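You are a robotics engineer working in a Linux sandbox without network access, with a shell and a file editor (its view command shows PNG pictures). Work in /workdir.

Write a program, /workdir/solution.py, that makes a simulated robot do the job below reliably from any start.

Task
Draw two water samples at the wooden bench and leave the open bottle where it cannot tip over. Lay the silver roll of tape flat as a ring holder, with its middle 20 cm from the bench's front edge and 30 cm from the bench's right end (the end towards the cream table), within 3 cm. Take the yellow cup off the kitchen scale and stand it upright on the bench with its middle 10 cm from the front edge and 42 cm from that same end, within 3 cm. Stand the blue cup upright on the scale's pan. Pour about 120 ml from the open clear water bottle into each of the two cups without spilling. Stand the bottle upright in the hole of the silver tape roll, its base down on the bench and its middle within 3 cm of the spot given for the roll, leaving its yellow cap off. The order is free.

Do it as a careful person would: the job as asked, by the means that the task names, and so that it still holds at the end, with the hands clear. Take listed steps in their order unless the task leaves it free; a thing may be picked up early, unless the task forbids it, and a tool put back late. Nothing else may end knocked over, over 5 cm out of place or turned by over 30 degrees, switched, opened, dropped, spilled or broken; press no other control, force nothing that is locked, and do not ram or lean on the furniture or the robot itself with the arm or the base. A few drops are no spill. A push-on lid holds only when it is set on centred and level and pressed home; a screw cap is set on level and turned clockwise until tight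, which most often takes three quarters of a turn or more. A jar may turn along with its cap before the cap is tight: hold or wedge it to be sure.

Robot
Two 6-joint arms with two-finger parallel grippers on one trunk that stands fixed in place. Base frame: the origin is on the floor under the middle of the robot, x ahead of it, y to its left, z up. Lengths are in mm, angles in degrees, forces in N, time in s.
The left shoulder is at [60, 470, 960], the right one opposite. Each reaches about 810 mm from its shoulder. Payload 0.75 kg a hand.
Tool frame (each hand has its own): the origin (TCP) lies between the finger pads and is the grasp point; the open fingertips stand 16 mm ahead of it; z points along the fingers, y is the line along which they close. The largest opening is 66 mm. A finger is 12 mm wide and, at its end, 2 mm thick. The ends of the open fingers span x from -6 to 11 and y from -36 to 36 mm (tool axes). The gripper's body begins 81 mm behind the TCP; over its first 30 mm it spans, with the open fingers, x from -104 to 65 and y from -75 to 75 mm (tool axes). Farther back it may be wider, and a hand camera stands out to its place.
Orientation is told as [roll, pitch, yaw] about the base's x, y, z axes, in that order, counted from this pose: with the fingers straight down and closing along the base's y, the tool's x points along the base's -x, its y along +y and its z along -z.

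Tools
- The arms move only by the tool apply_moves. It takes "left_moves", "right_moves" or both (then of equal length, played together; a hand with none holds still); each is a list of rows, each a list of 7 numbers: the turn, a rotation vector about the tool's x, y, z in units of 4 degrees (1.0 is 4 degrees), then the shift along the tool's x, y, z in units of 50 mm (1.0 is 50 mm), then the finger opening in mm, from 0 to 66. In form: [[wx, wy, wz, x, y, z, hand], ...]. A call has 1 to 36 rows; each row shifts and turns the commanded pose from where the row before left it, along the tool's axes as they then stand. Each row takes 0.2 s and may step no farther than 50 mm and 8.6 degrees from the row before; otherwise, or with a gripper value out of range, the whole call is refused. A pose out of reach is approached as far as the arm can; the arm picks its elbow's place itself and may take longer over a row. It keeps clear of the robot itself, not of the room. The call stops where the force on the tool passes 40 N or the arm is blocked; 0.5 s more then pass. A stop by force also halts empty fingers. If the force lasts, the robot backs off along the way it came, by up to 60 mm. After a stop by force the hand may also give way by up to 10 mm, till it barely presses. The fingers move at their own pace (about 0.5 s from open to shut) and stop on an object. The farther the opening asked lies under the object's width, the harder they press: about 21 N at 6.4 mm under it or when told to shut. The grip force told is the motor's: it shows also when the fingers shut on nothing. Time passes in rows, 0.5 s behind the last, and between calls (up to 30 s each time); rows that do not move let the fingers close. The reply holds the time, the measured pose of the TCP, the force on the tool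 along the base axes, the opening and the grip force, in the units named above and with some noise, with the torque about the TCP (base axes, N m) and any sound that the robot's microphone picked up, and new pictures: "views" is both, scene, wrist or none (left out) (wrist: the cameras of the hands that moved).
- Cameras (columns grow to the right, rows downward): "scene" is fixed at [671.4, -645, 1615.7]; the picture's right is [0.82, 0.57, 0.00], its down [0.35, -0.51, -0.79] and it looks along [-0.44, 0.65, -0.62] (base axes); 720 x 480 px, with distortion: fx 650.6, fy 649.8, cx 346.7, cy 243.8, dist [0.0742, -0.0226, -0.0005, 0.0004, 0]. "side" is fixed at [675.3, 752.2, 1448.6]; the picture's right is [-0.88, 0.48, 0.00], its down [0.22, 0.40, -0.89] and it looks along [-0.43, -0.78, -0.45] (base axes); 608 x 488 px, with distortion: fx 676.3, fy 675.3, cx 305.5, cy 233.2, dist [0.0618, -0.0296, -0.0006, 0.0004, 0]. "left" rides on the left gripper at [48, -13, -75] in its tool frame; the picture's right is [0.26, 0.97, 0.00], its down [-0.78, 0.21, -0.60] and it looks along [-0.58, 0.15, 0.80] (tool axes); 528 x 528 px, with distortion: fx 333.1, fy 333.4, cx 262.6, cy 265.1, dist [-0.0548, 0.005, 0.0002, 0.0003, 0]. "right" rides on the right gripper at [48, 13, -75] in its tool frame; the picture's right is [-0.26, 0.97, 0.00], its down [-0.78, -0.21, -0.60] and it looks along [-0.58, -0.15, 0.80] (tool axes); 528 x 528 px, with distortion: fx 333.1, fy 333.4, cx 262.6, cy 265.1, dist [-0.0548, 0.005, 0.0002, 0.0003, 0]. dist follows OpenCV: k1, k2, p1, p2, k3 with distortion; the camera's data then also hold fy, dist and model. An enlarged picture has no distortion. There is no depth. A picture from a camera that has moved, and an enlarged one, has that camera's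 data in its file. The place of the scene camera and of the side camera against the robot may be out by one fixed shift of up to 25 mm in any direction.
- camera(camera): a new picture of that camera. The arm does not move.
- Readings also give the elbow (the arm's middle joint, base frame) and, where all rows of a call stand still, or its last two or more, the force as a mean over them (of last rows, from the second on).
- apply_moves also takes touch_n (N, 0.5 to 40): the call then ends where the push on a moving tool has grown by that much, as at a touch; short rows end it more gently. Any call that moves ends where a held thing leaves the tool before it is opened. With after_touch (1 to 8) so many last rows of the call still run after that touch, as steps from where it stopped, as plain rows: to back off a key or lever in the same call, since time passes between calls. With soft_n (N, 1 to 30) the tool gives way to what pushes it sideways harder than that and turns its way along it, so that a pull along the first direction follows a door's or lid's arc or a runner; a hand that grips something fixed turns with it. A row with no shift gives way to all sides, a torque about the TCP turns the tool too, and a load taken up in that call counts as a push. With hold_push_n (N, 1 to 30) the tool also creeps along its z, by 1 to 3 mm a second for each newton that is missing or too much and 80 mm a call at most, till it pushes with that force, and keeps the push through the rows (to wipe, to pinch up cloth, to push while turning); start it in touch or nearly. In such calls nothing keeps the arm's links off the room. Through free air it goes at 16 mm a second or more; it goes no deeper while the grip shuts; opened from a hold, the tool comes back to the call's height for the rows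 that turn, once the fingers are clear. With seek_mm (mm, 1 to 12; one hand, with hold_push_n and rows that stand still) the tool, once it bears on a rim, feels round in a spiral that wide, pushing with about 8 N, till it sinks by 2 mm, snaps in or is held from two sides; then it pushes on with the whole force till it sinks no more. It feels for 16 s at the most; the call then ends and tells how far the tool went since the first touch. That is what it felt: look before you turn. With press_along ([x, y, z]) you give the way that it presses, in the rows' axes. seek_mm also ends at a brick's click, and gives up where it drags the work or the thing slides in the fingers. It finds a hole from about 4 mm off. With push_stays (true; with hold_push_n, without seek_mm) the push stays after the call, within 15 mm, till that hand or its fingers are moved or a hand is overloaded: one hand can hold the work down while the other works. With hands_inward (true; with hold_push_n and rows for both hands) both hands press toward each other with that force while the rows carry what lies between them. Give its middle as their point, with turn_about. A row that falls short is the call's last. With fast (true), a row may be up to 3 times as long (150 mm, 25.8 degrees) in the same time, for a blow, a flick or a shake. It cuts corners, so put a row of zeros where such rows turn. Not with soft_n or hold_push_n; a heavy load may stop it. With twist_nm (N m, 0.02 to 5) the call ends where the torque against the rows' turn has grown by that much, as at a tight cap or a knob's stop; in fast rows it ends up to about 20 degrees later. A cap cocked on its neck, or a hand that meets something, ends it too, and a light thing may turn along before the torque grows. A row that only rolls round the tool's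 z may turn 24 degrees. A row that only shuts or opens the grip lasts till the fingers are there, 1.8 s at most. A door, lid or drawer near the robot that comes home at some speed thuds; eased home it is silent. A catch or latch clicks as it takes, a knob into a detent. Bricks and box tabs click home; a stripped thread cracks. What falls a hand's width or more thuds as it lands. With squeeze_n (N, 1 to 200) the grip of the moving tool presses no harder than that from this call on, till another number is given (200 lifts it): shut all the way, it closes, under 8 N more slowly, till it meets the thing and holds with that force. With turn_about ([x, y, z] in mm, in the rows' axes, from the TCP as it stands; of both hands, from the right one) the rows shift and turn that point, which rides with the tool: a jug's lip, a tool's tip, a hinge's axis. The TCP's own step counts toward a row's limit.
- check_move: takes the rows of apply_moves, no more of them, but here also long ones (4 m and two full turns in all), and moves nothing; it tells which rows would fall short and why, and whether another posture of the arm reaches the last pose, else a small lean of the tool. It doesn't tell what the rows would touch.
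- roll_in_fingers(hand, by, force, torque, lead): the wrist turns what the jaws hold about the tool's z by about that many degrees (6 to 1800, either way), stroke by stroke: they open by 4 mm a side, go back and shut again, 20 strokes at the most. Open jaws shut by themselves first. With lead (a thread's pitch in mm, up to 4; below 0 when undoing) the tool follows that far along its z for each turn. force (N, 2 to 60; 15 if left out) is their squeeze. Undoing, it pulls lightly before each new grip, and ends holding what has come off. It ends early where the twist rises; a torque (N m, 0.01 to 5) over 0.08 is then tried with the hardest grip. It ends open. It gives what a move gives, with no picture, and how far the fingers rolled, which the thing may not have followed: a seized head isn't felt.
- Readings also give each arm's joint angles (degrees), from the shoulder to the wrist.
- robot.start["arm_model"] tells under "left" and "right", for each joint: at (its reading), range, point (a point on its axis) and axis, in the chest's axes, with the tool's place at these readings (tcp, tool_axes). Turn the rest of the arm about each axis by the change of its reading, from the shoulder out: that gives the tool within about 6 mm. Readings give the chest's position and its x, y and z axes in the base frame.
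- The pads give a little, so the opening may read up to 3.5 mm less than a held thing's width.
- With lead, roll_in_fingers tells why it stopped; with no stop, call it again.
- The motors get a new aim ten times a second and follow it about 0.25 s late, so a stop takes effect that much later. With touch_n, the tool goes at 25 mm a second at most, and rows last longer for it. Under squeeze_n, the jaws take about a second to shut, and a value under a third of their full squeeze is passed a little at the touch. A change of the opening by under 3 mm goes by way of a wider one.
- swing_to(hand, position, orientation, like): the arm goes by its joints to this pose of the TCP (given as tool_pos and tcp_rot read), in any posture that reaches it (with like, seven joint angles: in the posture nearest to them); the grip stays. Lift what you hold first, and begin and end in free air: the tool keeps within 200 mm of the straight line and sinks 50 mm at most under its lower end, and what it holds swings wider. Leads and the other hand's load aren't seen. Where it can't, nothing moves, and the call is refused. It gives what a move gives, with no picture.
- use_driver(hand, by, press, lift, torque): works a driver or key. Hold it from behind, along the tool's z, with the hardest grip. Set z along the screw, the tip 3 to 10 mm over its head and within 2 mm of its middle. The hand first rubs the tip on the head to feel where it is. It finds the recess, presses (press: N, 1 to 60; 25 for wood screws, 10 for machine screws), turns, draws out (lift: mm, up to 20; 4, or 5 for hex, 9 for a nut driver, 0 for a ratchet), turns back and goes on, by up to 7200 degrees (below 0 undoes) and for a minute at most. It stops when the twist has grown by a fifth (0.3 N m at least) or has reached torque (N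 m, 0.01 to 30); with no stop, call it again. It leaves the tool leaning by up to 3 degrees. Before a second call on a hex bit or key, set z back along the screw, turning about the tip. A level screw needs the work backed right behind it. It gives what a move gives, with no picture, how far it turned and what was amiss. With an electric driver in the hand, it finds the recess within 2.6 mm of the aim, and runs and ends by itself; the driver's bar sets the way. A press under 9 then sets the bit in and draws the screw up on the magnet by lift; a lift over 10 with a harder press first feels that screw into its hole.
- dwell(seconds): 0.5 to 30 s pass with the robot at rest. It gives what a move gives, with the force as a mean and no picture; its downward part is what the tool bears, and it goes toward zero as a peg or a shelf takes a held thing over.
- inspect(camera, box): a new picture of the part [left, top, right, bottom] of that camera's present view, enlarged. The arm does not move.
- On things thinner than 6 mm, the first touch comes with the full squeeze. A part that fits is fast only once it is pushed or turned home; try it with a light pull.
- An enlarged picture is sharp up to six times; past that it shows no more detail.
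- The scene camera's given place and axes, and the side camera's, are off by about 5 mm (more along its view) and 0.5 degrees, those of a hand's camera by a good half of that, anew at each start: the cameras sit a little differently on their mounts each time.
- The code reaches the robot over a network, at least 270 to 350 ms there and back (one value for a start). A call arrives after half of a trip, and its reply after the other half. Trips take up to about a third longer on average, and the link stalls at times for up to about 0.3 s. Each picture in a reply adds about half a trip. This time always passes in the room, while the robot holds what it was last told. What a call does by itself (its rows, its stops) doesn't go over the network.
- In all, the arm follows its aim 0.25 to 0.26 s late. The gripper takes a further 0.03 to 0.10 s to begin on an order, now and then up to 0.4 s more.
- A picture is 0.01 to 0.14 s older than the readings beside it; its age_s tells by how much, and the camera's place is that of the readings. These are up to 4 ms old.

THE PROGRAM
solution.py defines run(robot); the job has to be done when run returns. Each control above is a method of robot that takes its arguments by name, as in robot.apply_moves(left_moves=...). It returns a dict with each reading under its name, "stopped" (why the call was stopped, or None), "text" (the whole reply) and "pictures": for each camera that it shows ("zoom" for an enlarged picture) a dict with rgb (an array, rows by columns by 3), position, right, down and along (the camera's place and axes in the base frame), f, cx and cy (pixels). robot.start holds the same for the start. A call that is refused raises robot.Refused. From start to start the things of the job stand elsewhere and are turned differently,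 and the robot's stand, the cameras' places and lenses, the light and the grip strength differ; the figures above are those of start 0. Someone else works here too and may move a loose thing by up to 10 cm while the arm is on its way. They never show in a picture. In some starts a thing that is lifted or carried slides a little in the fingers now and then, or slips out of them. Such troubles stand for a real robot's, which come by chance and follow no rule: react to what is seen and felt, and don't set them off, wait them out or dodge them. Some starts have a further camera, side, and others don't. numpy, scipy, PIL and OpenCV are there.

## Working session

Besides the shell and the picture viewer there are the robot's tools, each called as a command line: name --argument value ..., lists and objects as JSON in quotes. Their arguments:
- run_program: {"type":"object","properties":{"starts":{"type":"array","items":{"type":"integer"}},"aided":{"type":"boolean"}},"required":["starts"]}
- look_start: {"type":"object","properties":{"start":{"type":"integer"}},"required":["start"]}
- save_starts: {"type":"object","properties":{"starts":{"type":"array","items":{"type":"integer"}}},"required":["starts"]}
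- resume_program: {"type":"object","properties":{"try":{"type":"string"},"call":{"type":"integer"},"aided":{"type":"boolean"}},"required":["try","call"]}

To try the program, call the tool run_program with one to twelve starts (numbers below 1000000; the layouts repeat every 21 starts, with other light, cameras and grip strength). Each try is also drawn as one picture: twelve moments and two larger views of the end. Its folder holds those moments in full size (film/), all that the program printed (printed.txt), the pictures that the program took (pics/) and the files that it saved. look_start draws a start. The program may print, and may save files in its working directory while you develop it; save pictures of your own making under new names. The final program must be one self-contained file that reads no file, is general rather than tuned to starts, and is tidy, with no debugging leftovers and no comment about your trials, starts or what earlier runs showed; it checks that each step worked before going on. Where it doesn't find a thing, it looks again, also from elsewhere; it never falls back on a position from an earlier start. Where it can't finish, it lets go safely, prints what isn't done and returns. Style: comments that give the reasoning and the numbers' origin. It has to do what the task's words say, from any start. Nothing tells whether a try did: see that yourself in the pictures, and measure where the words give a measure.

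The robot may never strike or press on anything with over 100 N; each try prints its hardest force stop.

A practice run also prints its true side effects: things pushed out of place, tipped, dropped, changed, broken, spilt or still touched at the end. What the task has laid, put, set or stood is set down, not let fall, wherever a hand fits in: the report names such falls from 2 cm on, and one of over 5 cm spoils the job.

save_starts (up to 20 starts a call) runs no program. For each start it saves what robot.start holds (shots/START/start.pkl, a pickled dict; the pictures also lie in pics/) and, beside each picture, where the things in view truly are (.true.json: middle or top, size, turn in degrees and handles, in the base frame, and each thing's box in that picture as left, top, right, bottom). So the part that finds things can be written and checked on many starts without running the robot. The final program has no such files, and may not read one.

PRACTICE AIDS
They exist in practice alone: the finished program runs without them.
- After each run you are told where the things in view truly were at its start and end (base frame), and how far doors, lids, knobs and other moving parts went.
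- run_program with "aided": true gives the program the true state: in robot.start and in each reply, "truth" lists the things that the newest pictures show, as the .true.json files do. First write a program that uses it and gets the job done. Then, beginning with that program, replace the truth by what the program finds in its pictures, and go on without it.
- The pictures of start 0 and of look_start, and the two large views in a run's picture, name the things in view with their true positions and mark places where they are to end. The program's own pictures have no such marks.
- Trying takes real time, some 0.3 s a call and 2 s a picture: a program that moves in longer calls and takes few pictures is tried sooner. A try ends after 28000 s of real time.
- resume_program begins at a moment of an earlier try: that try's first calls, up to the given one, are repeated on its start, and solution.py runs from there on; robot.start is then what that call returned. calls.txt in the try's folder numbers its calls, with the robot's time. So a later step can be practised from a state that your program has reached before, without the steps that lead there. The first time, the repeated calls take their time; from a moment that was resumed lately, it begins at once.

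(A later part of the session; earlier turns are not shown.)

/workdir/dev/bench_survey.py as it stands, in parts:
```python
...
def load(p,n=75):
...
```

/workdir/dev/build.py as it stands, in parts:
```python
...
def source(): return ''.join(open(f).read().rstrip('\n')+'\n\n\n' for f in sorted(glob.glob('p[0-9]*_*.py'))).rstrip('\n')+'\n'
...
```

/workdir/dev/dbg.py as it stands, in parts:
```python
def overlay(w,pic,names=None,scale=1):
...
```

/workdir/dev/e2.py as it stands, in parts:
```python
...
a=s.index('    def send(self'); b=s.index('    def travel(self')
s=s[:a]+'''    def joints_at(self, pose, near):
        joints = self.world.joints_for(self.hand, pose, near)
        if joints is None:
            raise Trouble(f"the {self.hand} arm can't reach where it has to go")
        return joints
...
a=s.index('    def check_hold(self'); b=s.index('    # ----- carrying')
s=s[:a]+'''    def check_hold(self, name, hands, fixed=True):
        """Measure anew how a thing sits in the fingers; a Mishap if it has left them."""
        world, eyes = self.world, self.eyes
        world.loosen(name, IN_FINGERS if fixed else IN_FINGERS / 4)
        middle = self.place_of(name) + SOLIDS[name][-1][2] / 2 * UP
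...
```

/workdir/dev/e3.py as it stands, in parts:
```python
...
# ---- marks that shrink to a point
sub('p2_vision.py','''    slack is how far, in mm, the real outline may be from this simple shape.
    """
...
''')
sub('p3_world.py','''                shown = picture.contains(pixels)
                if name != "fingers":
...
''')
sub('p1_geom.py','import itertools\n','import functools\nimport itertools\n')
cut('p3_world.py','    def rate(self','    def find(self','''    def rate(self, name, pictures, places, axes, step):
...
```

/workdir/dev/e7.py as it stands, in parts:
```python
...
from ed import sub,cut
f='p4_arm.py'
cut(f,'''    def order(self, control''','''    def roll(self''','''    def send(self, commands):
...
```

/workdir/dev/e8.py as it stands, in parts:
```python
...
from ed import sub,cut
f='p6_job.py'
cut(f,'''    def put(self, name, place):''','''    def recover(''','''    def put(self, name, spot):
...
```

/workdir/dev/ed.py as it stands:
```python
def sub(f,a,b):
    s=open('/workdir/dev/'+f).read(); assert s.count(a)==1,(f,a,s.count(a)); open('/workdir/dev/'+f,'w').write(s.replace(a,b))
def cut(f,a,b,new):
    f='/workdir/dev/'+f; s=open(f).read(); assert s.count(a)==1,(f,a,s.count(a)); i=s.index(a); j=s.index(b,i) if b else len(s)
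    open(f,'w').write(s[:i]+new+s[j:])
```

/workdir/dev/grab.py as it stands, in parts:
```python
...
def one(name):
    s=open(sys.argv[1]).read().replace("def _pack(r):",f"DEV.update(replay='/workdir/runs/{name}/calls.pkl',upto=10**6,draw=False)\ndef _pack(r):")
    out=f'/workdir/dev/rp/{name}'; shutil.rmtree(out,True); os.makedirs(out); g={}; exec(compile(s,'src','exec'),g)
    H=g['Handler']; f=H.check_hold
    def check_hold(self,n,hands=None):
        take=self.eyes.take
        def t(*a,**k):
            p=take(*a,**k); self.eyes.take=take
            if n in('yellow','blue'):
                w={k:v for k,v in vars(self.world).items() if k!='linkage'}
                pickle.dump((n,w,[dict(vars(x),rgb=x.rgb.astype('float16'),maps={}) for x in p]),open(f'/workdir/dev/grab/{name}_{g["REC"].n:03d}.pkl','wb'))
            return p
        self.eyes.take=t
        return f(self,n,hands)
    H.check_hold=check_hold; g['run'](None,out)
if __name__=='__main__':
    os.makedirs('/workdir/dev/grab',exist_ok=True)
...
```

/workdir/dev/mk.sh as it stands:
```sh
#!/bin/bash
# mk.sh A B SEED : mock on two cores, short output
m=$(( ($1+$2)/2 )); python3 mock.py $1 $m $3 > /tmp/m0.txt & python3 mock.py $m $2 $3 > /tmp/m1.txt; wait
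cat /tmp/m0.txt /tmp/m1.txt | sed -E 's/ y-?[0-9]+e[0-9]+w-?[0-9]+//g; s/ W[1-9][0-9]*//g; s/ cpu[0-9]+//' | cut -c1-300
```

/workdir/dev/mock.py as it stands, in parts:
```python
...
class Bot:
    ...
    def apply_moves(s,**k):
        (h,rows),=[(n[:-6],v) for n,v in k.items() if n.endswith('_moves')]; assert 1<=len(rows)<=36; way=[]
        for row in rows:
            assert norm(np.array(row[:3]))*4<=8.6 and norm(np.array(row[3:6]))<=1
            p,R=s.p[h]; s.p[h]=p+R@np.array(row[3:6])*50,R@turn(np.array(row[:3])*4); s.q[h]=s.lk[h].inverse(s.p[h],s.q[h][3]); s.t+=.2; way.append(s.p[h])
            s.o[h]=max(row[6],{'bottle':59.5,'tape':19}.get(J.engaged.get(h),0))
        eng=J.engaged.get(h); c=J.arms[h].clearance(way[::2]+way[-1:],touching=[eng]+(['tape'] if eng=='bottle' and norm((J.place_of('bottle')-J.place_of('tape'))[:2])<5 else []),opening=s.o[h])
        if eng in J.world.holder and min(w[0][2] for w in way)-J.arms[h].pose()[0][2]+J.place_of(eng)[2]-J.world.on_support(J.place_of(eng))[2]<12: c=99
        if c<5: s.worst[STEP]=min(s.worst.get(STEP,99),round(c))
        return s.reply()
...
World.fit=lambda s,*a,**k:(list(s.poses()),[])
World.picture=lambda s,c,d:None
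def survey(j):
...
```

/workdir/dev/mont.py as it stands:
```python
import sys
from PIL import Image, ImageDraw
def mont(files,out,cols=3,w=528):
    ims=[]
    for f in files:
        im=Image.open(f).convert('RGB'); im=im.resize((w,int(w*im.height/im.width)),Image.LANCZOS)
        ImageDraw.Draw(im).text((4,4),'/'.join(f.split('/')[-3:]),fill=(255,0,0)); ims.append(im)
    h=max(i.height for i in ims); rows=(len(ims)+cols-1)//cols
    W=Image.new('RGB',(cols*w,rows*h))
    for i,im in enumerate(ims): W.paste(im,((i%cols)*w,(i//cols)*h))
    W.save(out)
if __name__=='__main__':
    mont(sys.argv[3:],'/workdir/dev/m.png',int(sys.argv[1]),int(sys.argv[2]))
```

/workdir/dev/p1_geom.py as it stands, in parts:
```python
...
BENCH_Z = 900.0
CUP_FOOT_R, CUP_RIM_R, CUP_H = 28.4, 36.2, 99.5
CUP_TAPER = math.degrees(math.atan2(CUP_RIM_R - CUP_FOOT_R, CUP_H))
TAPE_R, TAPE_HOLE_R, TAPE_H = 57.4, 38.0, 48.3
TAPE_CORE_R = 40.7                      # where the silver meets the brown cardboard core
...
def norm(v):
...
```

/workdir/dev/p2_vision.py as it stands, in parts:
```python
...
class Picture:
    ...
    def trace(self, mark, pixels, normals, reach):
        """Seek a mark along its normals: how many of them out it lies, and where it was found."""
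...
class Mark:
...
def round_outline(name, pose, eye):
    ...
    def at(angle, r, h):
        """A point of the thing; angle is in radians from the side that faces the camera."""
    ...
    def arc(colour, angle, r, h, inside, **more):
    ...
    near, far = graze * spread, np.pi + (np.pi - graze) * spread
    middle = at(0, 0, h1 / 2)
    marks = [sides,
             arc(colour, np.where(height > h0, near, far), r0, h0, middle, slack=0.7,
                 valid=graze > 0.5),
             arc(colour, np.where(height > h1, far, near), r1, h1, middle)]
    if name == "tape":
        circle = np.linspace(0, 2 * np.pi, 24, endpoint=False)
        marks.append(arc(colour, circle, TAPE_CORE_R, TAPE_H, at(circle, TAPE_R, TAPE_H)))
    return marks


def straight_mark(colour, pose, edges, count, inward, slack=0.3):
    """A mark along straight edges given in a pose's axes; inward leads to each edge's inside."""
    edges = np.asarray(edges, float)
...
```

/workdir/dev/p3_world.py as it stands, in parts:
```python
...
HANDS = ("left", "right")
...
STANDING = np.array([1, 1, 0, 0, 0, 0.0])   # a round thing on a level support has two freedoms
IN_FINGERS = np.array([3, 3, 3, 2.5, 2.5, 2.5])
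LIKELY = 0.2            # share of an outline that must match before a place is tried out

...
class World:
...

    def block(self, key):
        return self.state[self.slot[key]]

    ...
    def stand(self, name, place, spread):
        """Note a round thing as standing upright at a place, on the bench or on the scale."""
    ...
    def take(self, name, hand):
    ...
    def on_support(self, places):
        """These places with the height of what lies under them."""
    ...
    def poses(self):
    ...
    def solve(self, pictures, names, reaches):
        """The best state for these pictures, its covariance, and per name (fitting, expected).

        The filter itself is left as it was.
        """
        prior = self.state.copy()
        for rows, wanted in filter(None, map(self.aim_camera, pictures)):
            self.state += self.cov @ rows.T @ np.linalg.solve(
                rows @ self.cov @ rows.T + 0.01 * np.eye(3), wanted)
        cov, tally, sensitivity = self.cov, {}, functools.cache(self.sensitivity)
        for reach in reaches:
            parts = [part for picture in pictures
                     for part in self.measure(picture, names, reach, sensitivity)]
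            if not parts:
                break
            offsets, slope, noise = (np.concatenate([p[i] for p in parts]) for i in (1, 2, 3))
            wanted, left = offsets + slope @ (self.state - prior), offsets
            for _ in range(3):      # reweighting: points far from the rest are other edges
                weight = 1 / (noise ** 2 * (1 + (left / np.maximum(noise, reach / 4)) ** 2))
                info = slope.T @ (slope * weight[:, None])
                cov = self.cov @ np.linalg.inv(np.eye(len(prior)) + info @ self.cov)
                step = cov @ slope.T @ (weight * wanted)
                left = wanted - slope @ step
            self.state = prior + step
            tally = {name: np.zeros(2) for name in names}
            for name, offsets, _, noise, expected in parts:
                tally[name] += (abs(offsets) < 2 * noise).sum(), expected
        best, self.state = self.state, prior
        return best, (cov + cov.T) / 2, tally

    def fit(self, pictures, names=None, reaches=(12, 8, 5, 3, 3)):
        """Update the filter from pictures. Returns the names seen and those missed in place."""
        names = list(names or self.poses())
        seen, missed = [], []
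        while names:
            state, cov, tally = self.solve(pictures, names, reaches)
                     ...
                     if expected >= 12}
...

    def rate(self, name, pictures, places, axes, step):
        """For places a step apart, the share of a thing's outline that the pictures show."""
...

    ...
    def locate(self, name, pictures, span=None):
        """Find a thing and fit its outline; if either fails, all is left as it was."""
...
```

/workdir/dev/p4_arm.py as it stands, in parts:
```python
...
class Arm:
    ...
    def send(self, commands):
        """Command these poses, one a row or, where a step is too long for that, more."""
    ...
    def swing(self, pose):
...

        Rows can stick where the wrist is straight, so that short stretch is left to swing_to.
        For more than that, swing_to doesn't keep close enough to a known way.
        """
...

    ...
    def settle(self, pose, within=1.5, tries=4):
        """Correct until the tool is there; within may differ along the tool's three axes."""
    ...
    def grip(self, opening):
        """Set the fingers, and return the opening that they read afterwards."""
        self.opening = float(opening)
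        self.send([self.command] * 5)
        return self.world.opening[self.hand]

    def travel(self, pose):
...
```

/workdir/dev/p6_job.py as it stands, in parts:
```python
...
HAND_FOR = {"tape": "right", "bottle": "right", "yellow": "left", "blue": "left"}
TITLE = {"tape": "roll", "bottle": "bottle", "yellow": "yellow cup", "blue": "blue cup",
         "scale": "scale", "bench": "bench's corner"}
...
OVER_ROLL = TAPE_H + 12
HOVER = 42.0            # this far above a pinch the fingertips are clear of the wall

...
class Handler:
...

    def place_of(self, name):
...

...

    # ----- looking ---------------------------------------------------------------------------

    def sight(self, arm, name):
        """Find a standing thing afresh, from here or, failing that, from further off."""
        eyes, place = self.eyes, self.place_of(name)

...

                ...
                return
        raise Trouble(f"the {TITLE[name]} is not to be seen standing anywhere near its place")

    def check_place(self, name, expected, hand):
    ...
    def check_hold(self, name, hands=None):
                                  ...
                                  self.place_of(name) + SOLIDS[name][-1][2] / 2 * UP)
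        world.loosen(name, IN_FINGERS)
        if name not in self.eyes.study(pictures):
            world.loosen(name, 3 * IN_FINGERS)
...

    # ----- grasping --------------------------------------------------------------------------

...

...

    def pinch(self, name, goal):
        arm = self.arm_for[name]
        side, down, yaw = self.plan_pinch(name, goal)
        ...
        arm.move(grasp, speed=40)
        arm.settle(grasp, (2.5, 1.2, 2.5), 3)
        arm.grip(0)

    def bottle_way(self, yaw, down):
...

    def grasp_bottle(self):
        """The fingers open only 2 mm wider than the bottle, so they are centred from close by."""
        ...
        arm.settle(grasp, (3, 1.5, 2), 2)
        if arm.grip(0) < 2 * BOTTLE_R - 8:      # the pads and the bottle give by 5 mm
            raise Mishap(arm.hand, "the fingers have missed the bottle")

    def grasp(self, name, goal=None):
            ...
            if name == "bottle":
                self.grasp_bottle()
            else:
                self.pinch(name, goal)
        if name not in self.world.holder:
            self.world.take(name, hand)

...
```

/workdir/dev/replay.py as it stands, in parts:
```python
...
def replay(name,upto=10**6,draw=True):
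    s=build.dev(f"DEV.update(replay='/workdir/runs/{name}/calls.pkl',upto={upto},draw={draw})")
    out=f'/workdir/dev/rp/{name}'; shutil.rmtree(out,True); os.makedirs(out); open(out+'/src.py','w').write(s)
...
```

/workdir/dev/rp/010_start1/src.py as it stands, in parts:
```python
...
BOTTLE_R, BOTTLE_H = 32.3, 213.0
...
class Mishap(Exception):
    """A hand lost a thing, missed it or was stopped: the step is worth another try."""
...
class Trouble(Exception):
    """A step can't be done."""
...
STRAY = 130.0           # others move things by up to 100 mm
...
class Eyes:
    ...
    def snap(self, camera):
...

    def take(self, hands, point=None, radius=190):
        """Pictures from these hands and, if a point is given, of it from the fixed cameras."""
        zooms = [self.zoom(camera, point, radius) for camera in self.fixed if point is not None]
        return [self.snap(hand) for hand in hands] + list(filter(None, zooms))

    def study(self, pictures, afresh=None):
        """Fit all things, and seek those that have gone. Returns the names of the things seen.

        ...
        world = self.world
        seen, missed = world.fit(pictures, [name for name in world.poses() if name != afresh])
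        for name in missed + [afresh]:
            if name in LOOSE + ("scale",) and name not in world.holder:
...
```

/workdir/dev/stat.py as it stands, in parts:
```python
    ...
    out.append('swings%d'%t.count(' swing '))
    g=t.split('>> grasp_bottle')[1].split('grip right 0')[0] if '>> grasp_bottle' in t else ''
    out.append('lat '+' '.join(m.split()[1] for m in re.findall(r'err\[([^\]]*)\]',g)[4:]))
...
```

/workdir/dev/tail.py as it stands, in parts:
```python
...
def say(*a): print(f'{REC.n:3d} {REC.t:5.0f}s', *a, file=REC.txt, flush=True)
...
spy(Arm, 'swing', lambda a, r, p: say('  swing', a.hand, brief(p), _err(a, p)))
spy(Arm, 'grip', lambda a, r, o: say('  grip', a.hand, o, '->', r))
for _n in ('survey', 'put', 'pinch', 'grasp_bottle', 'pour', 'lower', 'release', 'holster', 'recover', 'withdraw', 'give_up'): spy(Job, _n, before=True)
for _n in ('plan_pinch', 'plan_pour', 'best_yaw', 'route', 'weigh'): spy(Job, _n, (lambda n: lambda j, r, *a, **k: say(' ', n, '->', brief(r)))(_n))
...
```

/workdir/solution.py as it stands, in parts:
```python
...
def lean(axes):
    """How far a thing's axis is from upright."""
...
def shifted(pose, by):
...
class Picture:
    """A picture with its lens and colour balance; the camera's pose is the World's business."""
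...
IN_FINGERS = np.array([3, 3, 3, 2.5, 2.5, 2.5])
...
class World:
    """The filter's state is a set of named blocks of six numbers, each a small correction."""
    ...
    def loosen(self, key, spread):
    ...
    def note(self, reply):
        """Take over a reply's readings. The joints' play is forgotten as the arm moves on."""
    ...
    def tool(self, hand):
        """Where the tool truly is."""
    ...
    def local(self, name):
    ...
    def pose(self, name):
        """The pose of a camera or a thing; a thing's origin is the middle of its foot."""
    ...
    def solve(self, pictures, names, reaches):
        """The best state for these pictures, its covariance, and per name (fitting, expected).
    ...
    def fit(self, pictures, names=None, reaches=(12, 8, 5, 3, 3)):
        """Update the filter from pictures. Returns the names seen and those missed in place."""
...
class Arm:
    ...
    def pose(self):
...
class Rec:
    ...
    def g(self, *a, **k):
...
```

```bash
cd /workdir/dev; time python3 grab.py ../runs/018_start43/solution.py 018_start4{1,2,3,4,5,6,7,9} 018_start50 018_start52 > /dev/null 2>&1; ls grab | wc -l
cat > t_hold.py <<'EOF'
import sys,glob,pickle,build,os
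exec(build.source()); np.set_printoptions(precision=1,suppress=True,linewidth=200)
if os.environ.get('PATCH'): exec(open(os.environ['PATCH']).read())
exec(open('dbg.py').read())
st=pickle.load(open('/workdir/shots/0/start.pkl','rb'))
for f in sorted(glob.glob('grab/*.pkl')):
    n,wv,ps=pickle.load(open(f,'rb')); w=World(st); vars(w).update(wv); pics=[]
    for v in ps: p=Picture.__new__(Picture); vars(p).update(v,rgb=v['rgb'].astype('float32')); pics.append(p)
    pics=pics[:1]; w.loosen(n,IN_FINGERS); base=w.local(n); out=[f[9:-4],n[:2]]; keep=copy.deepcopy((w.state,w.cov)); ref=None
    for dz in (0,-7,-14):
        w.state,w.cov=copy.deepcopy(keep); w.anchor[n]=wv['anchor'][n]; a0=w.anchor[n]
        w.anchor=dict(w.anchor); w.anchor[n]=shifted(a0,-dz*w.tool('left')[1][2]); how='n'   # believe it higher than it is
        if n not in w.fit(pics,[n])[0]:
            w.loosen(n,3*IN_FINGERS); how='w'
            if n not in w.fit(pics,[n],(30,20,12,8,5,3,3))[0]: how='FAIL'
        t=w.solve(pics,[n],(3,))[2].get(n,(0,0)); z=w.pose(n)[0]; ref=z if ref is None else ref
        out+=[f'| {how} {t[0]:.0f}/{t[1]:.0f} l{lean(w.pose(n)[1]):.0f}', f'{z[2]:.0f}' if dz==0 else f'{z[2]-ref[2]:+.0f}']
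        if dz==0: cv2.imwrite('/tmp/h_'+f[9:-4]+'.jpg',overlay(w,pics[0],[n]))
    print(*out)
EOF
python3 t_hold.py > /tmp/h0.txt; awk '{n++; for(i=1;i<=NF;i++) if($i=="FAIL") c[i]++} END{print n; for(k in c) print k,c[k]}' /tmp/h0.txt; head -14 /tmp/h0.txt
```

```text
8
8
4 6
9 5
14 4
start46_120 ye | FAIL 4/9 l0 934 | w 14/24 l20 -5 | FAIL 10/10 l3 +2
start46_123 ye | FAIL 11/12 l1 931 | FAIL 12/12 l2 +1 | FAIL 11/12 l5 +9
start46_147 bl | FAIL 13/14 l1 916 | FAIL 14/14 l1 +0 | FAIL 12/15 l4 +22
start46_150 bl | FAIL 8/13 l8 929 | FAIL 7/13 l12 +2 | w 16/16 l0 +13
start52_144 ye | n 18/19 l1 934 | n 18/19 l1 +0 | n 16/17 l1 +14
start52_147 ye | n 19/19 l1 920 | n 19/19 l1 +0 | n 16/17 l1 +12
start52_171 bl | FAIL 9/16 l12 911 | FAIL 12/16 l2 +11 | w 17/18 l6 +12
start52_174 bl | FAIL 13/16 l2 939 | FAIL 12/17 l2 +4 | FAIL 11/12 l6 +19
real	6m56.513s
user	12m12.425s
sys	0m8.871s
```

```bash
cd /workdir/dev; for d in rp/018_*; do echo $d $(grep -E "DIVERGES|Error" $d/log.txt | cut -c1-100 | head -1); done; diff <(cut -c1-150 rp/018_start43/log.txt) <(cut -c1-150 ../runs/018_start43/log.txt) | head -6; python3 mont.py 4 400 /tmp/h_*.jpg
```

```text
rp/018_start41 68 168s REPLAY DIVERGES inspect apply_moves
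rp/018_start42 69 170s REPLAY DIVERGES inspect apply_moves
rp/018_start43 65 164s REPLAY DIVERGES inspect apply_moves
rp/018_start44 73 178s REPLAY DIVERGES inspect apply_moves
rp/018_start45 66 170s REPLAY DIVERGES inspect apply_moves
rp/018_start46 173 385s REPLAY DIVERGES inspect apply_moves
rp/018_start47 62 161s REPLAY DIVERGES inspect apply_moves
rp/018_start49 64 168s REPLAY DIVERGES inspect apply_moves
rp/018_start50 68 164s REPLAY DIVERGES inspect apply_moves
rp/018_start52
82c82
<  52   140s   plan_pour -> 13.72
---
>  52   140s   plan_pour -> 25.72
91,92c91,92
<  59   151s   route -> [[ 548.  -25. 1036.]y34d4,[ 541.  -11. 1036.]y24d4,[ 535.    3. 1036.]y14d4,[ 535.    3. 1036.]y14d4]
```

View /workdir/dev/m.png

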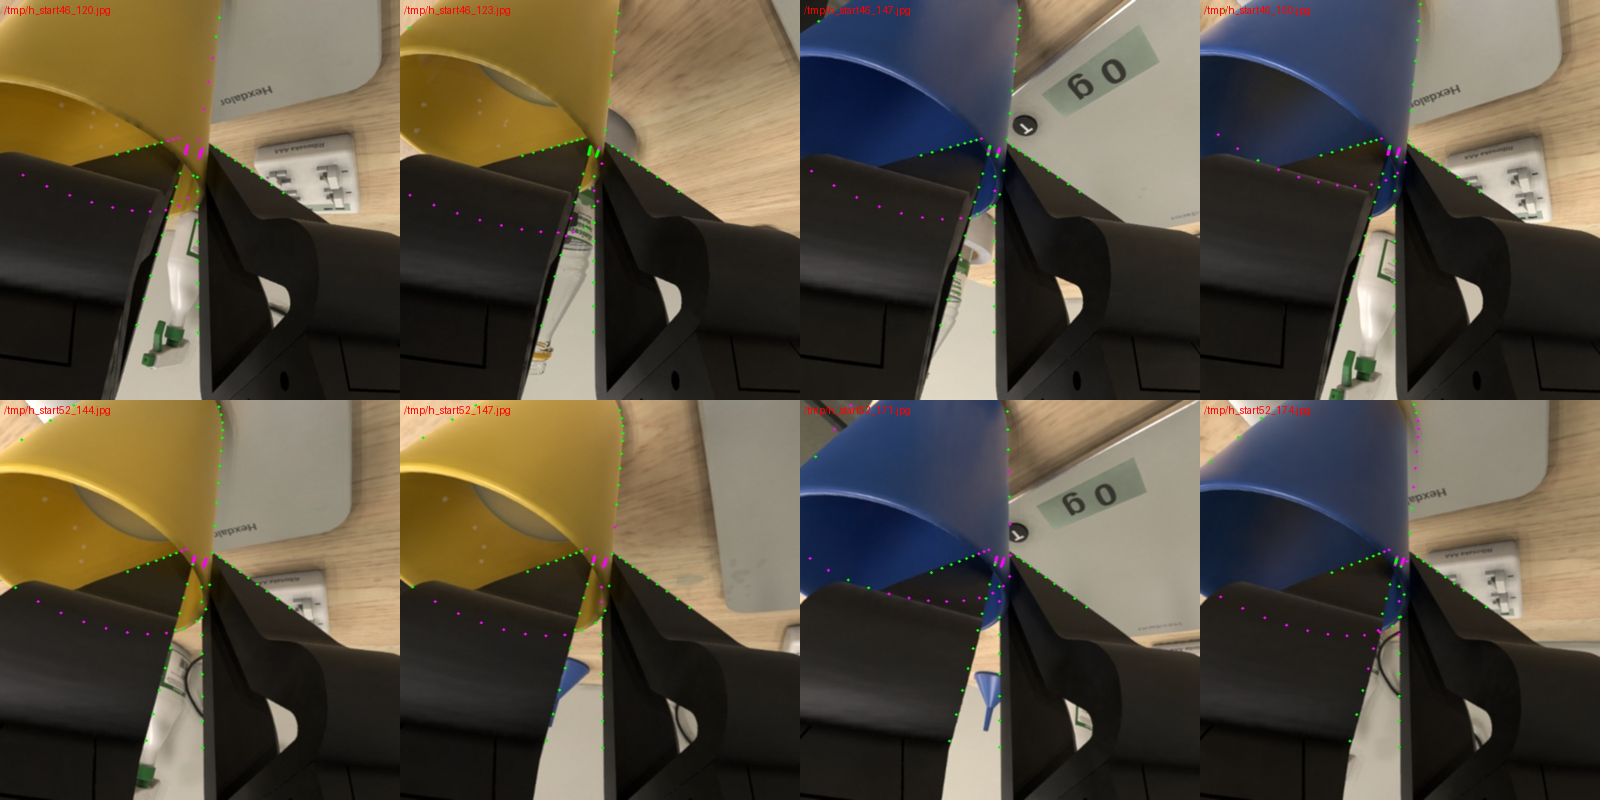

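```bash
cd /workdir/dev; python3 - <<'EOF'
from ed import sub, cut
sub('p2_vision.py','''        marks.append(arc(colour, circle, TAPE_CORE_R, TAPE_H, at(circle, TAPE_R, TAPE_H)))
''','''        marks.append(arc(colour, circle, TAPE_CORE_R, TAPE_H, at(circle, TAPE_R, TAPE_H)))
    else:   # the hand that holds a cup sees little of it but the near rim against its dark inside
        marks.append(arc(None, graze * np.linspace(-0.9, 0.9, 24), CUP_INNER_R, CUP_H, middle,
                         slack=0.7, valid=(graze > 0.5) & (height > h1)
                         & (np.hypot(norm(away), height - h1) < 110)))
''')
sub('p1_geom.py','CUP_FOOT_R, CUP_RIM_R, CUP_H = 28.4, 36.2, 99.5','CUP_FOOT_R, CUP_RIM_R, CUP_INNER_R, CUP_H = 28.4, 36.2, 34.5, 99.5')
sub('grab.py',"    H=g['Handler']","""    R=g['Rec']; ga=R.__getattr__
    def lenient(self,name):
        call=ga(self,name)
        def c(**kw):
            while self.n+1<len(self.old):
                o=self.old[self.n+1]
                if name=='apply_moves':
                    if o[0]=='apply_moves' and set(o[1])==set(kw): self.last=call(**kw)
                    return self.last
                if o[0]!='apply_moves': break
                self.n+=1; self.last=o[2]; g['JOB'].world.note(o[2])
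            return call(**kw)
        return c
    R.__getattr__=lenient
    H=g['Handler']""")
EOF
python3 t_hold.py; (time python3 grab.py ../runs/018_start43/solution.py 018_start4{1,2,3,4,5,7,9} 018_start50) > /tmp/grab.txt 2>&1 &
python3 mont.py 4 400 /tmp/h_*.jpg
```

```text
start46_120 ye | n 30/30 l3 936 | n 28/28 l4 +4 | n 22/27 l8 +18
start46_123 ye | n 21/28 l4 924 | n 14/24 l2 +7 | w 19/21 l20 +32
start46_147 bl | n 33/35 l2 916 | n 34/36 l1 +0 | n 28/33 l2 +9
start46_150 bl | n 35/37 l0 941 | n 34/37 l0 +0 | n 24/28 l3 +6
start52_144 ye | n 39/40 l1 934 | n 40/40 l1 +1 | n 22/35 l1 +11
start52_147 ye | n 39/40 l1 920 | n 39/40 l1 +0 | n 31/38 l3 +11
start52_171 bl | n 28/37 l3 920 | n 28/37 l2 +0 | n 31/37 l6 +6
start52_174 bl | n 27/38 l3 937 | n 34/38 l6 +2 | w 20/27 l12 +15
```

View /workdir/dev/m.png

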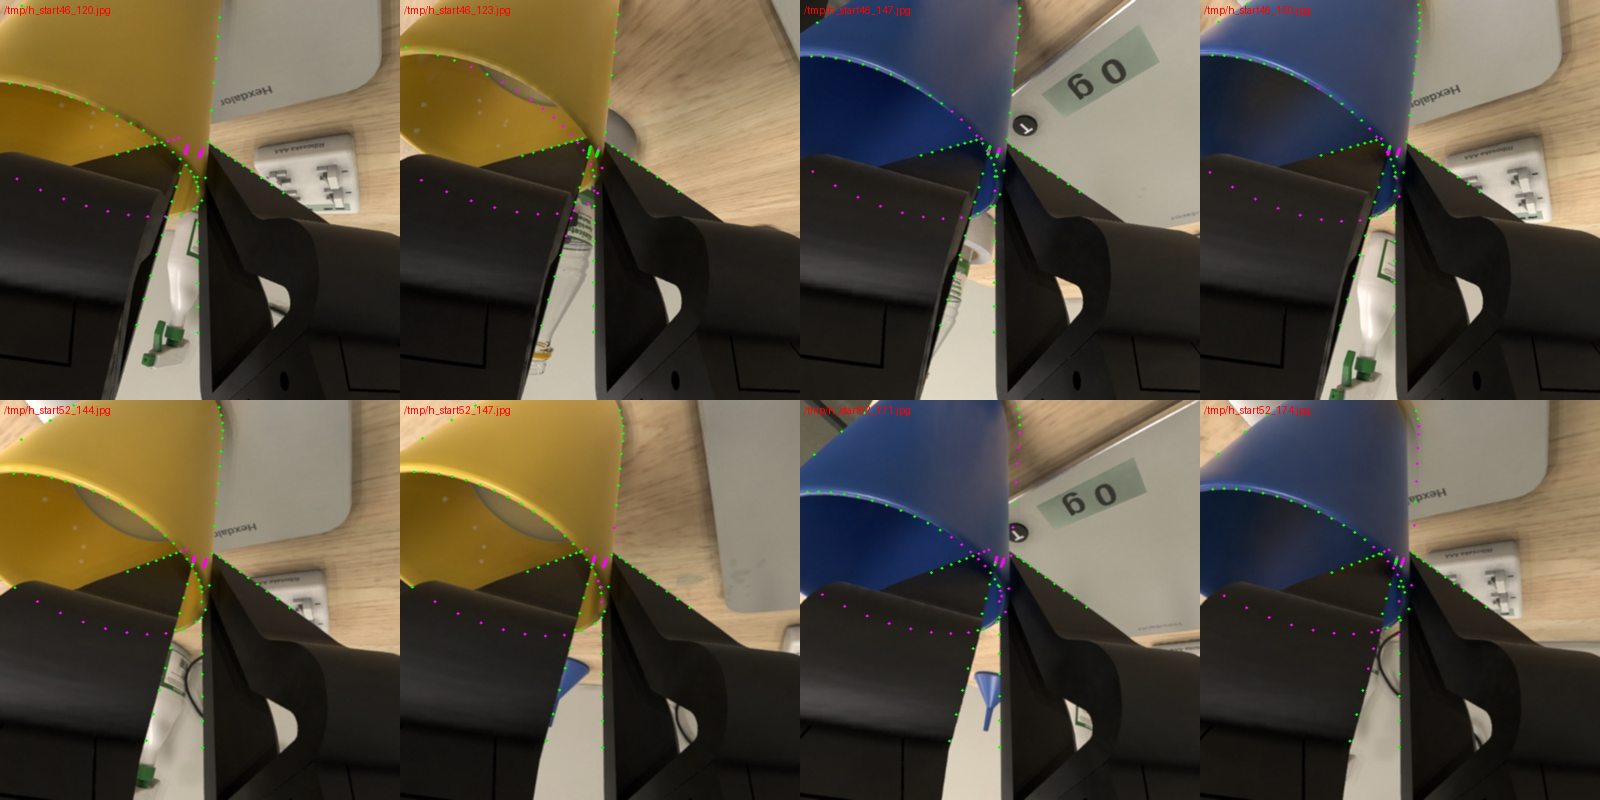

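```bash
cd /workdir/dev; python3 - <<'EOF'
from ed import sub, cut
sub('p3_world.py','''    def rate(self, name, pictures, places, axes, step):''','''    def let_slide(self, name, pictures):
        """Allow for a held thing having shifted, starting it at the depth that fits best."""
        start, down = self.anchor[name], -self.local(name)[1][:, 2]

        def fitting(slide):
            self.anchor[name] = shifted(start, slide * down)
            return self.solve(pictures, [name], (12, 6, 3, 3))[2][name][0] - slide / 7

        self.loosen(name, IN_FINGERS)
        self.anchor[name] = shifted(start, max((0, 7, 14, 21), key=fitting) * down)

    def rate(self, name, pictures, places, axes, step):''')
sub('p3_world.py','''        cov, tally, sensitivity = self.cov, {}, functools.cache(self.sensitivity)
        for reach in reaches:''','''            reaches = FAR_REACHES       # a turn alone doesn't make near and far things fit
        cov, sensitivity = self.cov, functools.cache(self.sensitivity)
        tally = {name: np.zeros(2) for name in names}
        for reach in reaches:''')
sub('p3_world.py','''names=None, reaches=(12, 8, 5, 3, 3)):''','''names=None, reaches=REACHES):''')
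sub('p3_world.py','''LIKELY = 0.2 ''','''REACHES = (12, 8, 5, 3, 3)      # how many pixels off an outline is sought, round by round
FAR_REACHES = (30, 20) + REACHES
LIKELY = 0.2 ''')
sub('t_hold.py',"pics=pics[:1]; w.loosen(n,IN_FINGERS);","pics=pics[:1]; a00=wv['anchor'][n];")
sub('t_hold.py',"w.anchor[n]=wv['anchor'][n]; a0=w.anchor[n]","a0=a00")
sub('t_hold.py',"        if n not in w.fit(pics,[n])[0]:","        w.let_slide(n,pics)\n        if n not in w.fit(pics,[n])[0]:")
sub('t_hold.py',"(0,-7,-14)","(0,-5,-11,-17)")
EOF
sleep 330; cat /tmp/grab.txt | tail -4; ls grab | wc -l; python3 t_hold.py
```

```text
24
Still running in the background as job /tmp/bash_jobs.1000/c40299791d13 (pid 6157).
```

```bash
cat /tmp/bash_jobs.1000/c40299791d13/stdout; cat /tmp/grab.txt | tail -4; ls /workdir/dev/grab | wc -l
```

```text
24
start41_121 ye | n 47/47 l2 937 | n 47/47 l2 +0 | n 47/47 l2 +0 | n 47/47 l2 +0
start41_124 ye | n 47/48 l2 918 | n 46/48 l2 +0 | n 46/48 l2 +0 | n 46/48 l2 +0
start41_150 bl | n 38/42 l1 918 | n 38/42 l1 +0 | n 38/42 l1 +0 | n 37/42 l3 +4
start41_153 bl | n 39/43 l1 938 | n 39/43 l1 +0 | n 39/43 l1 +0 | n 39/43 l1 +0
start42_128 ye | n 42/42 l1 938 | n 42/42 l1 +0 | n 42/42 l1 +0 | n 42/42 l1 +0
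start42_131 ye | n 43/43 l1 916 | n 43/43 l1 +0 | n 43/43 l1 +0 | n 43/43 l1 +0
start42_154 bl | n 35/41 l4 915 | n 32/41 l4 -0 | n 34/41 l4 +0 | n 34/41 l4 +0
start42_157 bl | n 39/42 l8 941 | n 38/43 l8 +0 | n 39/43 l8 +0 | n 39/43 l8 +0
start43_123 ye | n 37/37 l1 935 | n 37/37 l1 +0 | n 37/37 l1 +0 | n 37/37 l1 -0
start43_126 ye | n 38/38 l1 918 | n 38/38 l1 +0 | n 38/38 l1 +0 | n 38/38 l1 +0
start43_150 bl | n 32/43 l1 916 | n 29/36 l4 +4 | n 28/36 l4 +5 | n 29/36 l4 +5
start43_153 bl | n 23/30 l3 943 | n 29/34 l2 -3 | n 27/35 l2 -3 | n 29/35 l2 -3
start44_129 ye | n 34/44 l6 934 | n 32/39 l6 +1 | n 33/42 l6 +0 | n 34/43 l6 +0
start44_132 ye | n 32/38 l2 918 | n 32/38 l2 +0 | n 32/38 l2 +0 | n 33/38 l2 +0
start44_152 bl | n 33/35 l1 917 | n 33/35 l1 +0 | n 33/35 l1 +0 | n 33/35 l1 +0
start44_155 bl | n 30/38 l4 938 | n 30/38 l4 +0 | n 30/38 l4 +0 | n 30/38 l4 +0
start46_120 ye | n 30/30 l3 936 | n 29/29 l3 +0 | n 30/30 l3 +0 | n 30/30 l3 +0
start46_123 ye | n 34/36 l1 914 | n 32/35 l1 +1 | n 34/36 l1 +0 | n 34/36 l1 +0
start46_147 bl | n 33/35 l2 916 | n 34/36 l1 +0 | n 34/36 l1 +0 | n 34/36 l1 +0
start46_150 bl | n 35/37 l0 941 | n 34/37 l0 +0 | n 34/37 l0 +0 | n 35/37 l0 -0
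start52_144 ye | n 39/40 l1 934 | n 40/40 l1 +1 | n 40/40 l1 +1 | n 40/40 l1 +1
start52_147 ye | n 39/40 l1 920 | n 39/40 l1 +0 | n 40/41 l1 -0 | n 39/40 l1 +0
start52_171 bl | n 28/37 l3 920 | n 35/39 l6 +2 | n 35/39 l6 +2 | n 35/39 l6 +2
start52_174 bl | n 27/38 l3 937 | n 28/37 l3 -0 | n 30/38 l3 -0 | n 29/40 l3 -1

real	11m12.786s
user	17m25.198s
sys	0m6.687s
40
```

```bash
cd /workdir/dev; python3 mont.py 4 380 /tmp/h_start{42_157,42_154,44_129,44_155}.jpg; grep -h "blue@" ../runs/018_start42/log.txt | cut -c1-160;  grep -h "yellow@" ../runs/018_start44/log.txt | cut -c1-180
```

```text
154   324s   fit [left,scene] seen yellow,blue,scale  blue@[ 40.6 -29.9  81.6] foot[343.6  88.4 915.5] lean4.5
157   332s   fit [left,scene] seen yellow,blue,scale  blue@[ 31.6 -32.6  85.5] foot[532.4 108.1 941.5] lean8.1
129   277s   fit [left,scene] seen tape,yellow,scale MISSED ['bottle']  yellow@[ 82.4 -28.7  58.2] foot[445.4  23.1 938.1] lean4.2
132   286s   fit [left,scene] seen tape,yellow,blue,scale,bench MISSED ['bottle']  yellow@[ 81.4 -28.7  60.1] foot[ 350.2 -129.4  913.9] lean0.4
```

View /workdir/dev/m.png

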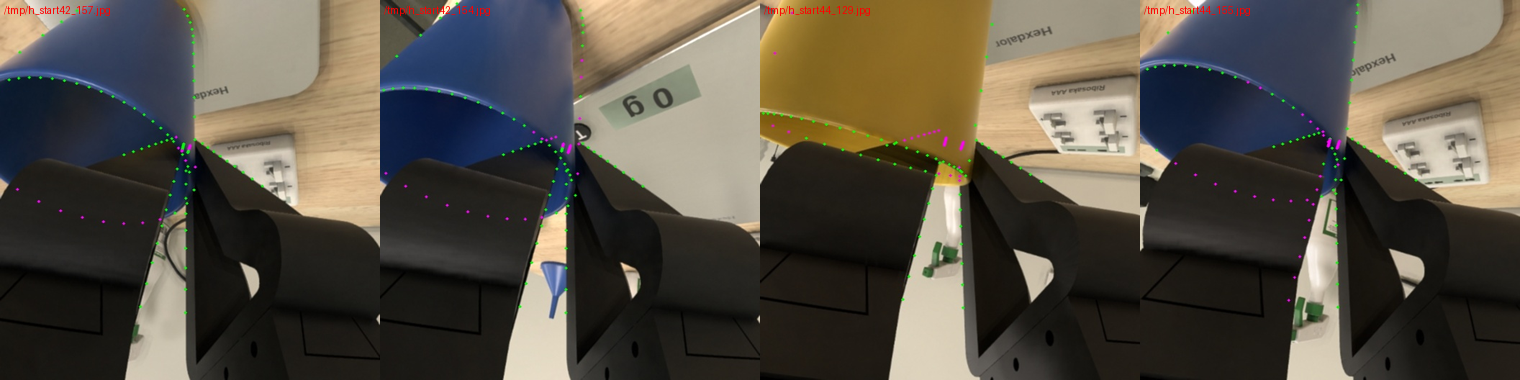

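```bash
cd /workdir/dev; grep -h "grip left 0 ->" ../runs/01*/log.txt | awk '{print $NF}' | sort -n | sed -n '1,4p;$p' | tr '\n' ' '; grep -h "grip right 0 ->" ../runs/01*/log.txt | awk '{print $NF}' | sort -n | sed -n '1,2p;$p' | tr '\n' ' '
python3 - <<'EOF'
from ed import sub, cut
cut('p6_job.py','        world.loosen(name, IN_FINGERS)\n        if name not in self.eyes','    # ----- grasping','''        world.let_slide(name, pictures)
        seen = name in self.eyes.study(pictures)
        if not seen:
            world.loosen(name, 3 * IN_FINGERS)
            seen = (name in world.fit(pictures, [name], FAR_REACHES)[0]
                    or world.locate(name, pictures, STRAY))
        foot = self.place_of(name)
        if foot[2] - world.on_support(foot)[2] < 4 or (not seen and self.is_empty(name)):
            world.stand(name, foot, 5)
            raise Mishap(hand, f"the {TITLE[name]} has slipped")

''')
sub('p6_job.py','''    # ----- looking ------''','''    def is_empty(self, name):
        """Whether the fingers have shut too far to have this thing between them."""
        return self.world.opening[HAND_FOR[name]] < THINNEST[name]

    # ----- looking ------''')
sub('p6_job.py','''HOVER = 42.0 ''','''THINNEST = {"tape": 9.0, "yellow": 1.0, "blue": 1.0, "bottle": 52.0}    # they read 18, 3 and 59
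HOVER = 42.0 ''')
sub('p6_job.py','''        arm.settle(grasp, (2.5, 1.2, 2.5), 3)
        arm.grip(0)
''','''        arm.settle(grasp, (2.5, 1.2, 2.5), 3)
''')
sub('p6_job.py','''        if arm.grip(0) < 2 * BOTTLE_R - 8:      # the pads and the bottle give by 5 mm
            raise Mishap(arm.hand, "the fingers have missed the bottle")
''','')
sub('p6_job.py','''                self.grasp_bottle()
            else:
                self.pinch(name, goal)
''','''                self.reach_round_bottle()
            else:
                self.straddle(name, goal)
            self.arms[hand].grip(0)
            if self.is_empty(name):
                raise Mishap(hand, f"the fingers have missed the {TITLE[name]}")
''')
sub('p6_job.py','    def pinch(self, name, goal):\n','    def straddle(self, name, goal):\n        """Bring the open fingers down on either side of a thing\'s wall."""\n')
sub('p6_job.py','    def grasp_bottle(self):','    def reach_round_bottle(self):')
sub('tail.py',"'pinch', 'grasp_bottle'","'straddle', 'reach_round_bottle'")
sub('tail.py',"say('  grip', a.hand, o, '->', r)","say('  grip', a.hand, o, '->', a.world.opening[a.hand])")
sub('stat.py',"t.split('>> grasp_bottle')[1].split('grip right 0')[0] if '>> grasp_bottle' in t","t.split('>> reach_round_bottle')[1].split('grip right 0')[0] if '>> reach_round_bottle' in t")
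sub('p4_arm.py','''        """Set the fingers, and return the opening that they read afterwards."""
        self.opening = float(opening)
        self.send([self.command] * 5)
        return self.world.opening[self.hand]
''','''        """Set the fingers, and give them a second to get there."""
        self.opening = float(opening)
        self.send([self.command] * 5)
''')
sub('p6_job.py','''        """Find a standing thing afresh, from here or, failing that, from further off."""''','''        """Find a standing thing afresh: from here, from further off, or anywhere on the bench."""''')
sub('p6_job.py','''        raise Trouble(f"the {TITLE[name]} is not to be seen standing anywhere near its place")
''','''        if not self.world.locate(name, eyes.take([arm.hand, *eyes.fixed])):
            raise Trouble(f"the {TITLE[name]} is not to be seen standing anywhere")
''')
sub('p5_eyes.py','''    def take(self, hands, point=None, radius=190):
        """Pictures from these hands and, if a point is given, of it from the fixed cameras."""''','''    def take(self, cameras, point=None, radius=190):
        """Pictures from these cameras and, if a point is given, of it from the fixed ones."""''')
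sub('p5_eyes.py','[self.snap(hand) for hand in hands]','[self.snap(camera) for camera in cameras]')
sub('p5_eyes.py','''        seen, missed = world.fit(pictures, [name for name in world.poses() if name != afresh])
''','''        names = [name for name in world.poses() if name != afresh]
        seen, missed = world.fit(pictures, names)
        if len(missed) > 1:     # likelier than that both have moved is that a camera is off
            world.doubt()
            seen, missed = world.fit(pictures, names, FAR_REACHES)
''')
sub('p3_world.py','''    def block(self, key):''','''    def doubt(self):
        """Make room for correcting a calibration that has settled on wrong edges."""
        for hand in HANDS:
            self.loosen((hand, "offsets"), [1.0] * 6)
        for name in set(self.poses()) - set(self.holder):
            self.loosen(name, 4 * STANDING)

    def block(self, key):''')
sub('mock.py',"{'bottle':59.5,'tape':19}.get(J.engaged.get(h),0)","{'bottle':59.5,'tape':19}.get(J.engaged.get(h),3)")
sub('mock.py',"World.picture=","World.let_slide=lambda *a:None\nWorld.picture=")
EOF
cat > lreplay.py <<'EOF'
#!/usr/bin/env python3
"""lreplay.py RUN [UPTO]: lenient replay of the present code (moves need not match) -> dev/rp/RUN/ ; env PATCH"""
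import sys,os,build,shutil
def replay(name,upto=10**6,draw=True):
    s=build.dev(f"DEV.update(replay='/workdir/runs/{name}/calls.pkl',upto={upto},draw={draw})")
    if os.environ.get('SUB'): s=s.replace(*os.environ['SUB'].split('=>'))
    out=f'/workdir/dev/rp/{name}'; shutil.rmtree(out,True); os.makedirs(out); open(out+'/src.py','w').write(s)
    g={}; exec(compile(s,out+'/src.py','exec'),g); g['ASTRAY']=1e9,1e9
    R=g['Rec']; ga=R.__getattr__; M=('apply_moves','swing_to')
    hand=lambda kw:kw.get('hand') or list(kw)[0][:-6]
    def lenient(self,name):
        def c(**kw):
            while self.n+1<len(self.old):
                o=self.old[self.n+1]
                if name in M:
                    if o[0] in M and hand(o[1])==hand(kw): self.last=ga(self,o[0])(**kw)
                    return self.last
                if o[0] not in M: break
                self.n+=1; self.last=o[2]; g['JOB'].world.note(o[2])
            return ga(self,name)(**kw)
        return c
    R.__getattr__=lenient
    g['run'](None,out); return g
if __name__=='__main__': replay(sys.argv[1],int(sys.argv[2]) if len(sys.argv)>2 else 10**6)
EOF
SUB='reaches = FAR_REACHES  =>pass  ' python3 lreplay.py 018_start40 62; grep -E "^ (60|61|62) " rp/018_start40/log.txt | cut -c1-160; tail -3 rp/018_start40/log.txt | cut -c1-200
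```

```text
2.5 2.5 2.5 2.6 9.9 16.8 17.0 59.7  61   157s   fit [left,scene] seen bottle MISSED ['blue', 'scale']  bottle@[101.8  -0.4   8. ] foot[495.4 -22.3 899. ] lean1.6
 61   157s   fit [left,scene] seen blue,bottle,scale  bottle@[102.2   0.4   8.7] foot[496.7 -19.2 900.2] lean1.9
 61   157s   search yellow 0.34 [447.9 120.1 918. ]
 61   157s   fit [left,scene] seen yellow yellow=[447.3 121.1 918. ] 
 62   157s END cpu 55 tape[ 446.8 -145.   900. ] yellow[447.3 121.1 918. ] blue[289.8  90.6 900. ] bottle[494.7 -19.7 897.3] scale[449.8 121.  900. ] bench[ 246
 62   157s left mount [ 0.2  0.7  0.1 -0.1  0.1  0. ] off [ 2.5  0.1  0.2 -6.4 -0.   4.5] give [ 0. -0. -0. -0. -0. -0.] base [-0.5 -0.4  0.5  0.  -0.  -0. ]
 62   157s right mount [-2.8 -1.3  1.9 -0.   0.3  0. ] off [-1.3  0.2 -0.8  2.7  2.2 -0. ] give [ 0.  -0.1  0.1 -0.   0.  -0. ] base [ 0.9  0.8  1.8  0.   0.  -
 62   157s END cpu 55 tape[ 446.8 -145.   900. ] yellow[447.3 121.1 918. ] blue[289.8  90.6 900. ] bottle[494.7 -19.7 897.3] scale[449.8 121.  900. ] bench[ 246.4 -445.9  900. ]
 62   157s left mount [ 0.2  0.7  0.1 -0.1  0.1  0. ] off [ 2.5  0.1  0.2 -6.4 -0.   4.5] give [ 0. -0. -0. -0. -0. -0.] base [-0.5 -0.4  0.5  0.  -0.  -0. ]
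 62   157s right mount [-2.8 -1.3  1.9 -0.   0.3  0. ] off [-1.3  0.2 -0.8  2.7  2.2 -0. ] give [ 0.  -0.1  0.1 -0.   0.  -0. ] base [ 0.9  0.8  1.8  0.   0.  -0. ]
```

```bash
cd /workdir/dev; python3 - <<'EOF'
from ed import sub, cut
cut('p3_world.py','        for rows, wanted in filter(None, map(self.aim_camera','        cov, sensitivity = self.cov','''        for rows, wanted in filter(None, map(self.aim_camera, pictures)):
            doubt = rows @ self.cov @ rows.T
            self.state += self.cov @ rows.T @ np.linalg.solve(doubt + 0.01 * np.eye(3), wanted)
            if np.trace(doubt) > 3:     # a degree on each axis: it is in the wrong place as well
                reaches = FAR_REACHES
''')
EOF
python3 bench_survey.py 012_start9 018_start4[0356] 016_start16 | cut -c1-150; ./mk.sh 0 6 | cut -c1-200 | awk '{print $1, $(NF-2), $(NF-1), $NF, ($0 ~ /TROUBLE|Trace|Going/ ? $0 : "")}' | tr '\n' ';'; python3 build.py noside
```

```text
012_start9  err ye 3 sc 2 bl 3 ta 7 bo 3 be 8 | next ye1.00 bl0.94 sc0.96 chi14 cpu15
018_start40 err ye13 sc12 bl12 ta12 bo14 be12 | next ye1.00 bl0.69 sc0.98 chi9 cpu13
018_start43 err ye 4 sc 4 bl 4 ta 2 bo 3 be 3 | next ye0.94 bl1.00 sc0.96 chi11 cpu13
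018_start45 err ye13 sc11 bl12 ta 9 bo14 be10 | next ye0.98 bl0.92 sc0.96 chi22 cpu14
018_start46 err ye11 sc10 bl 8 ta 7 bo12 be 9 | next ye0.94 bl0.89 sc0.96 chi10 cpu13
016_start16 err ye11 sc 6 bl 6 ta 7 bo 7 be 6 | next ye0.71 bl0.91 sc0.92 chi15 cpu15
0 {} 223s 95c ;1 {} 223s 95c ;2 {} 226s 96c ;3 {} 217s 91c ;4 {} 217s 91c ;5 {} 223s 95c ;2030 lines
```

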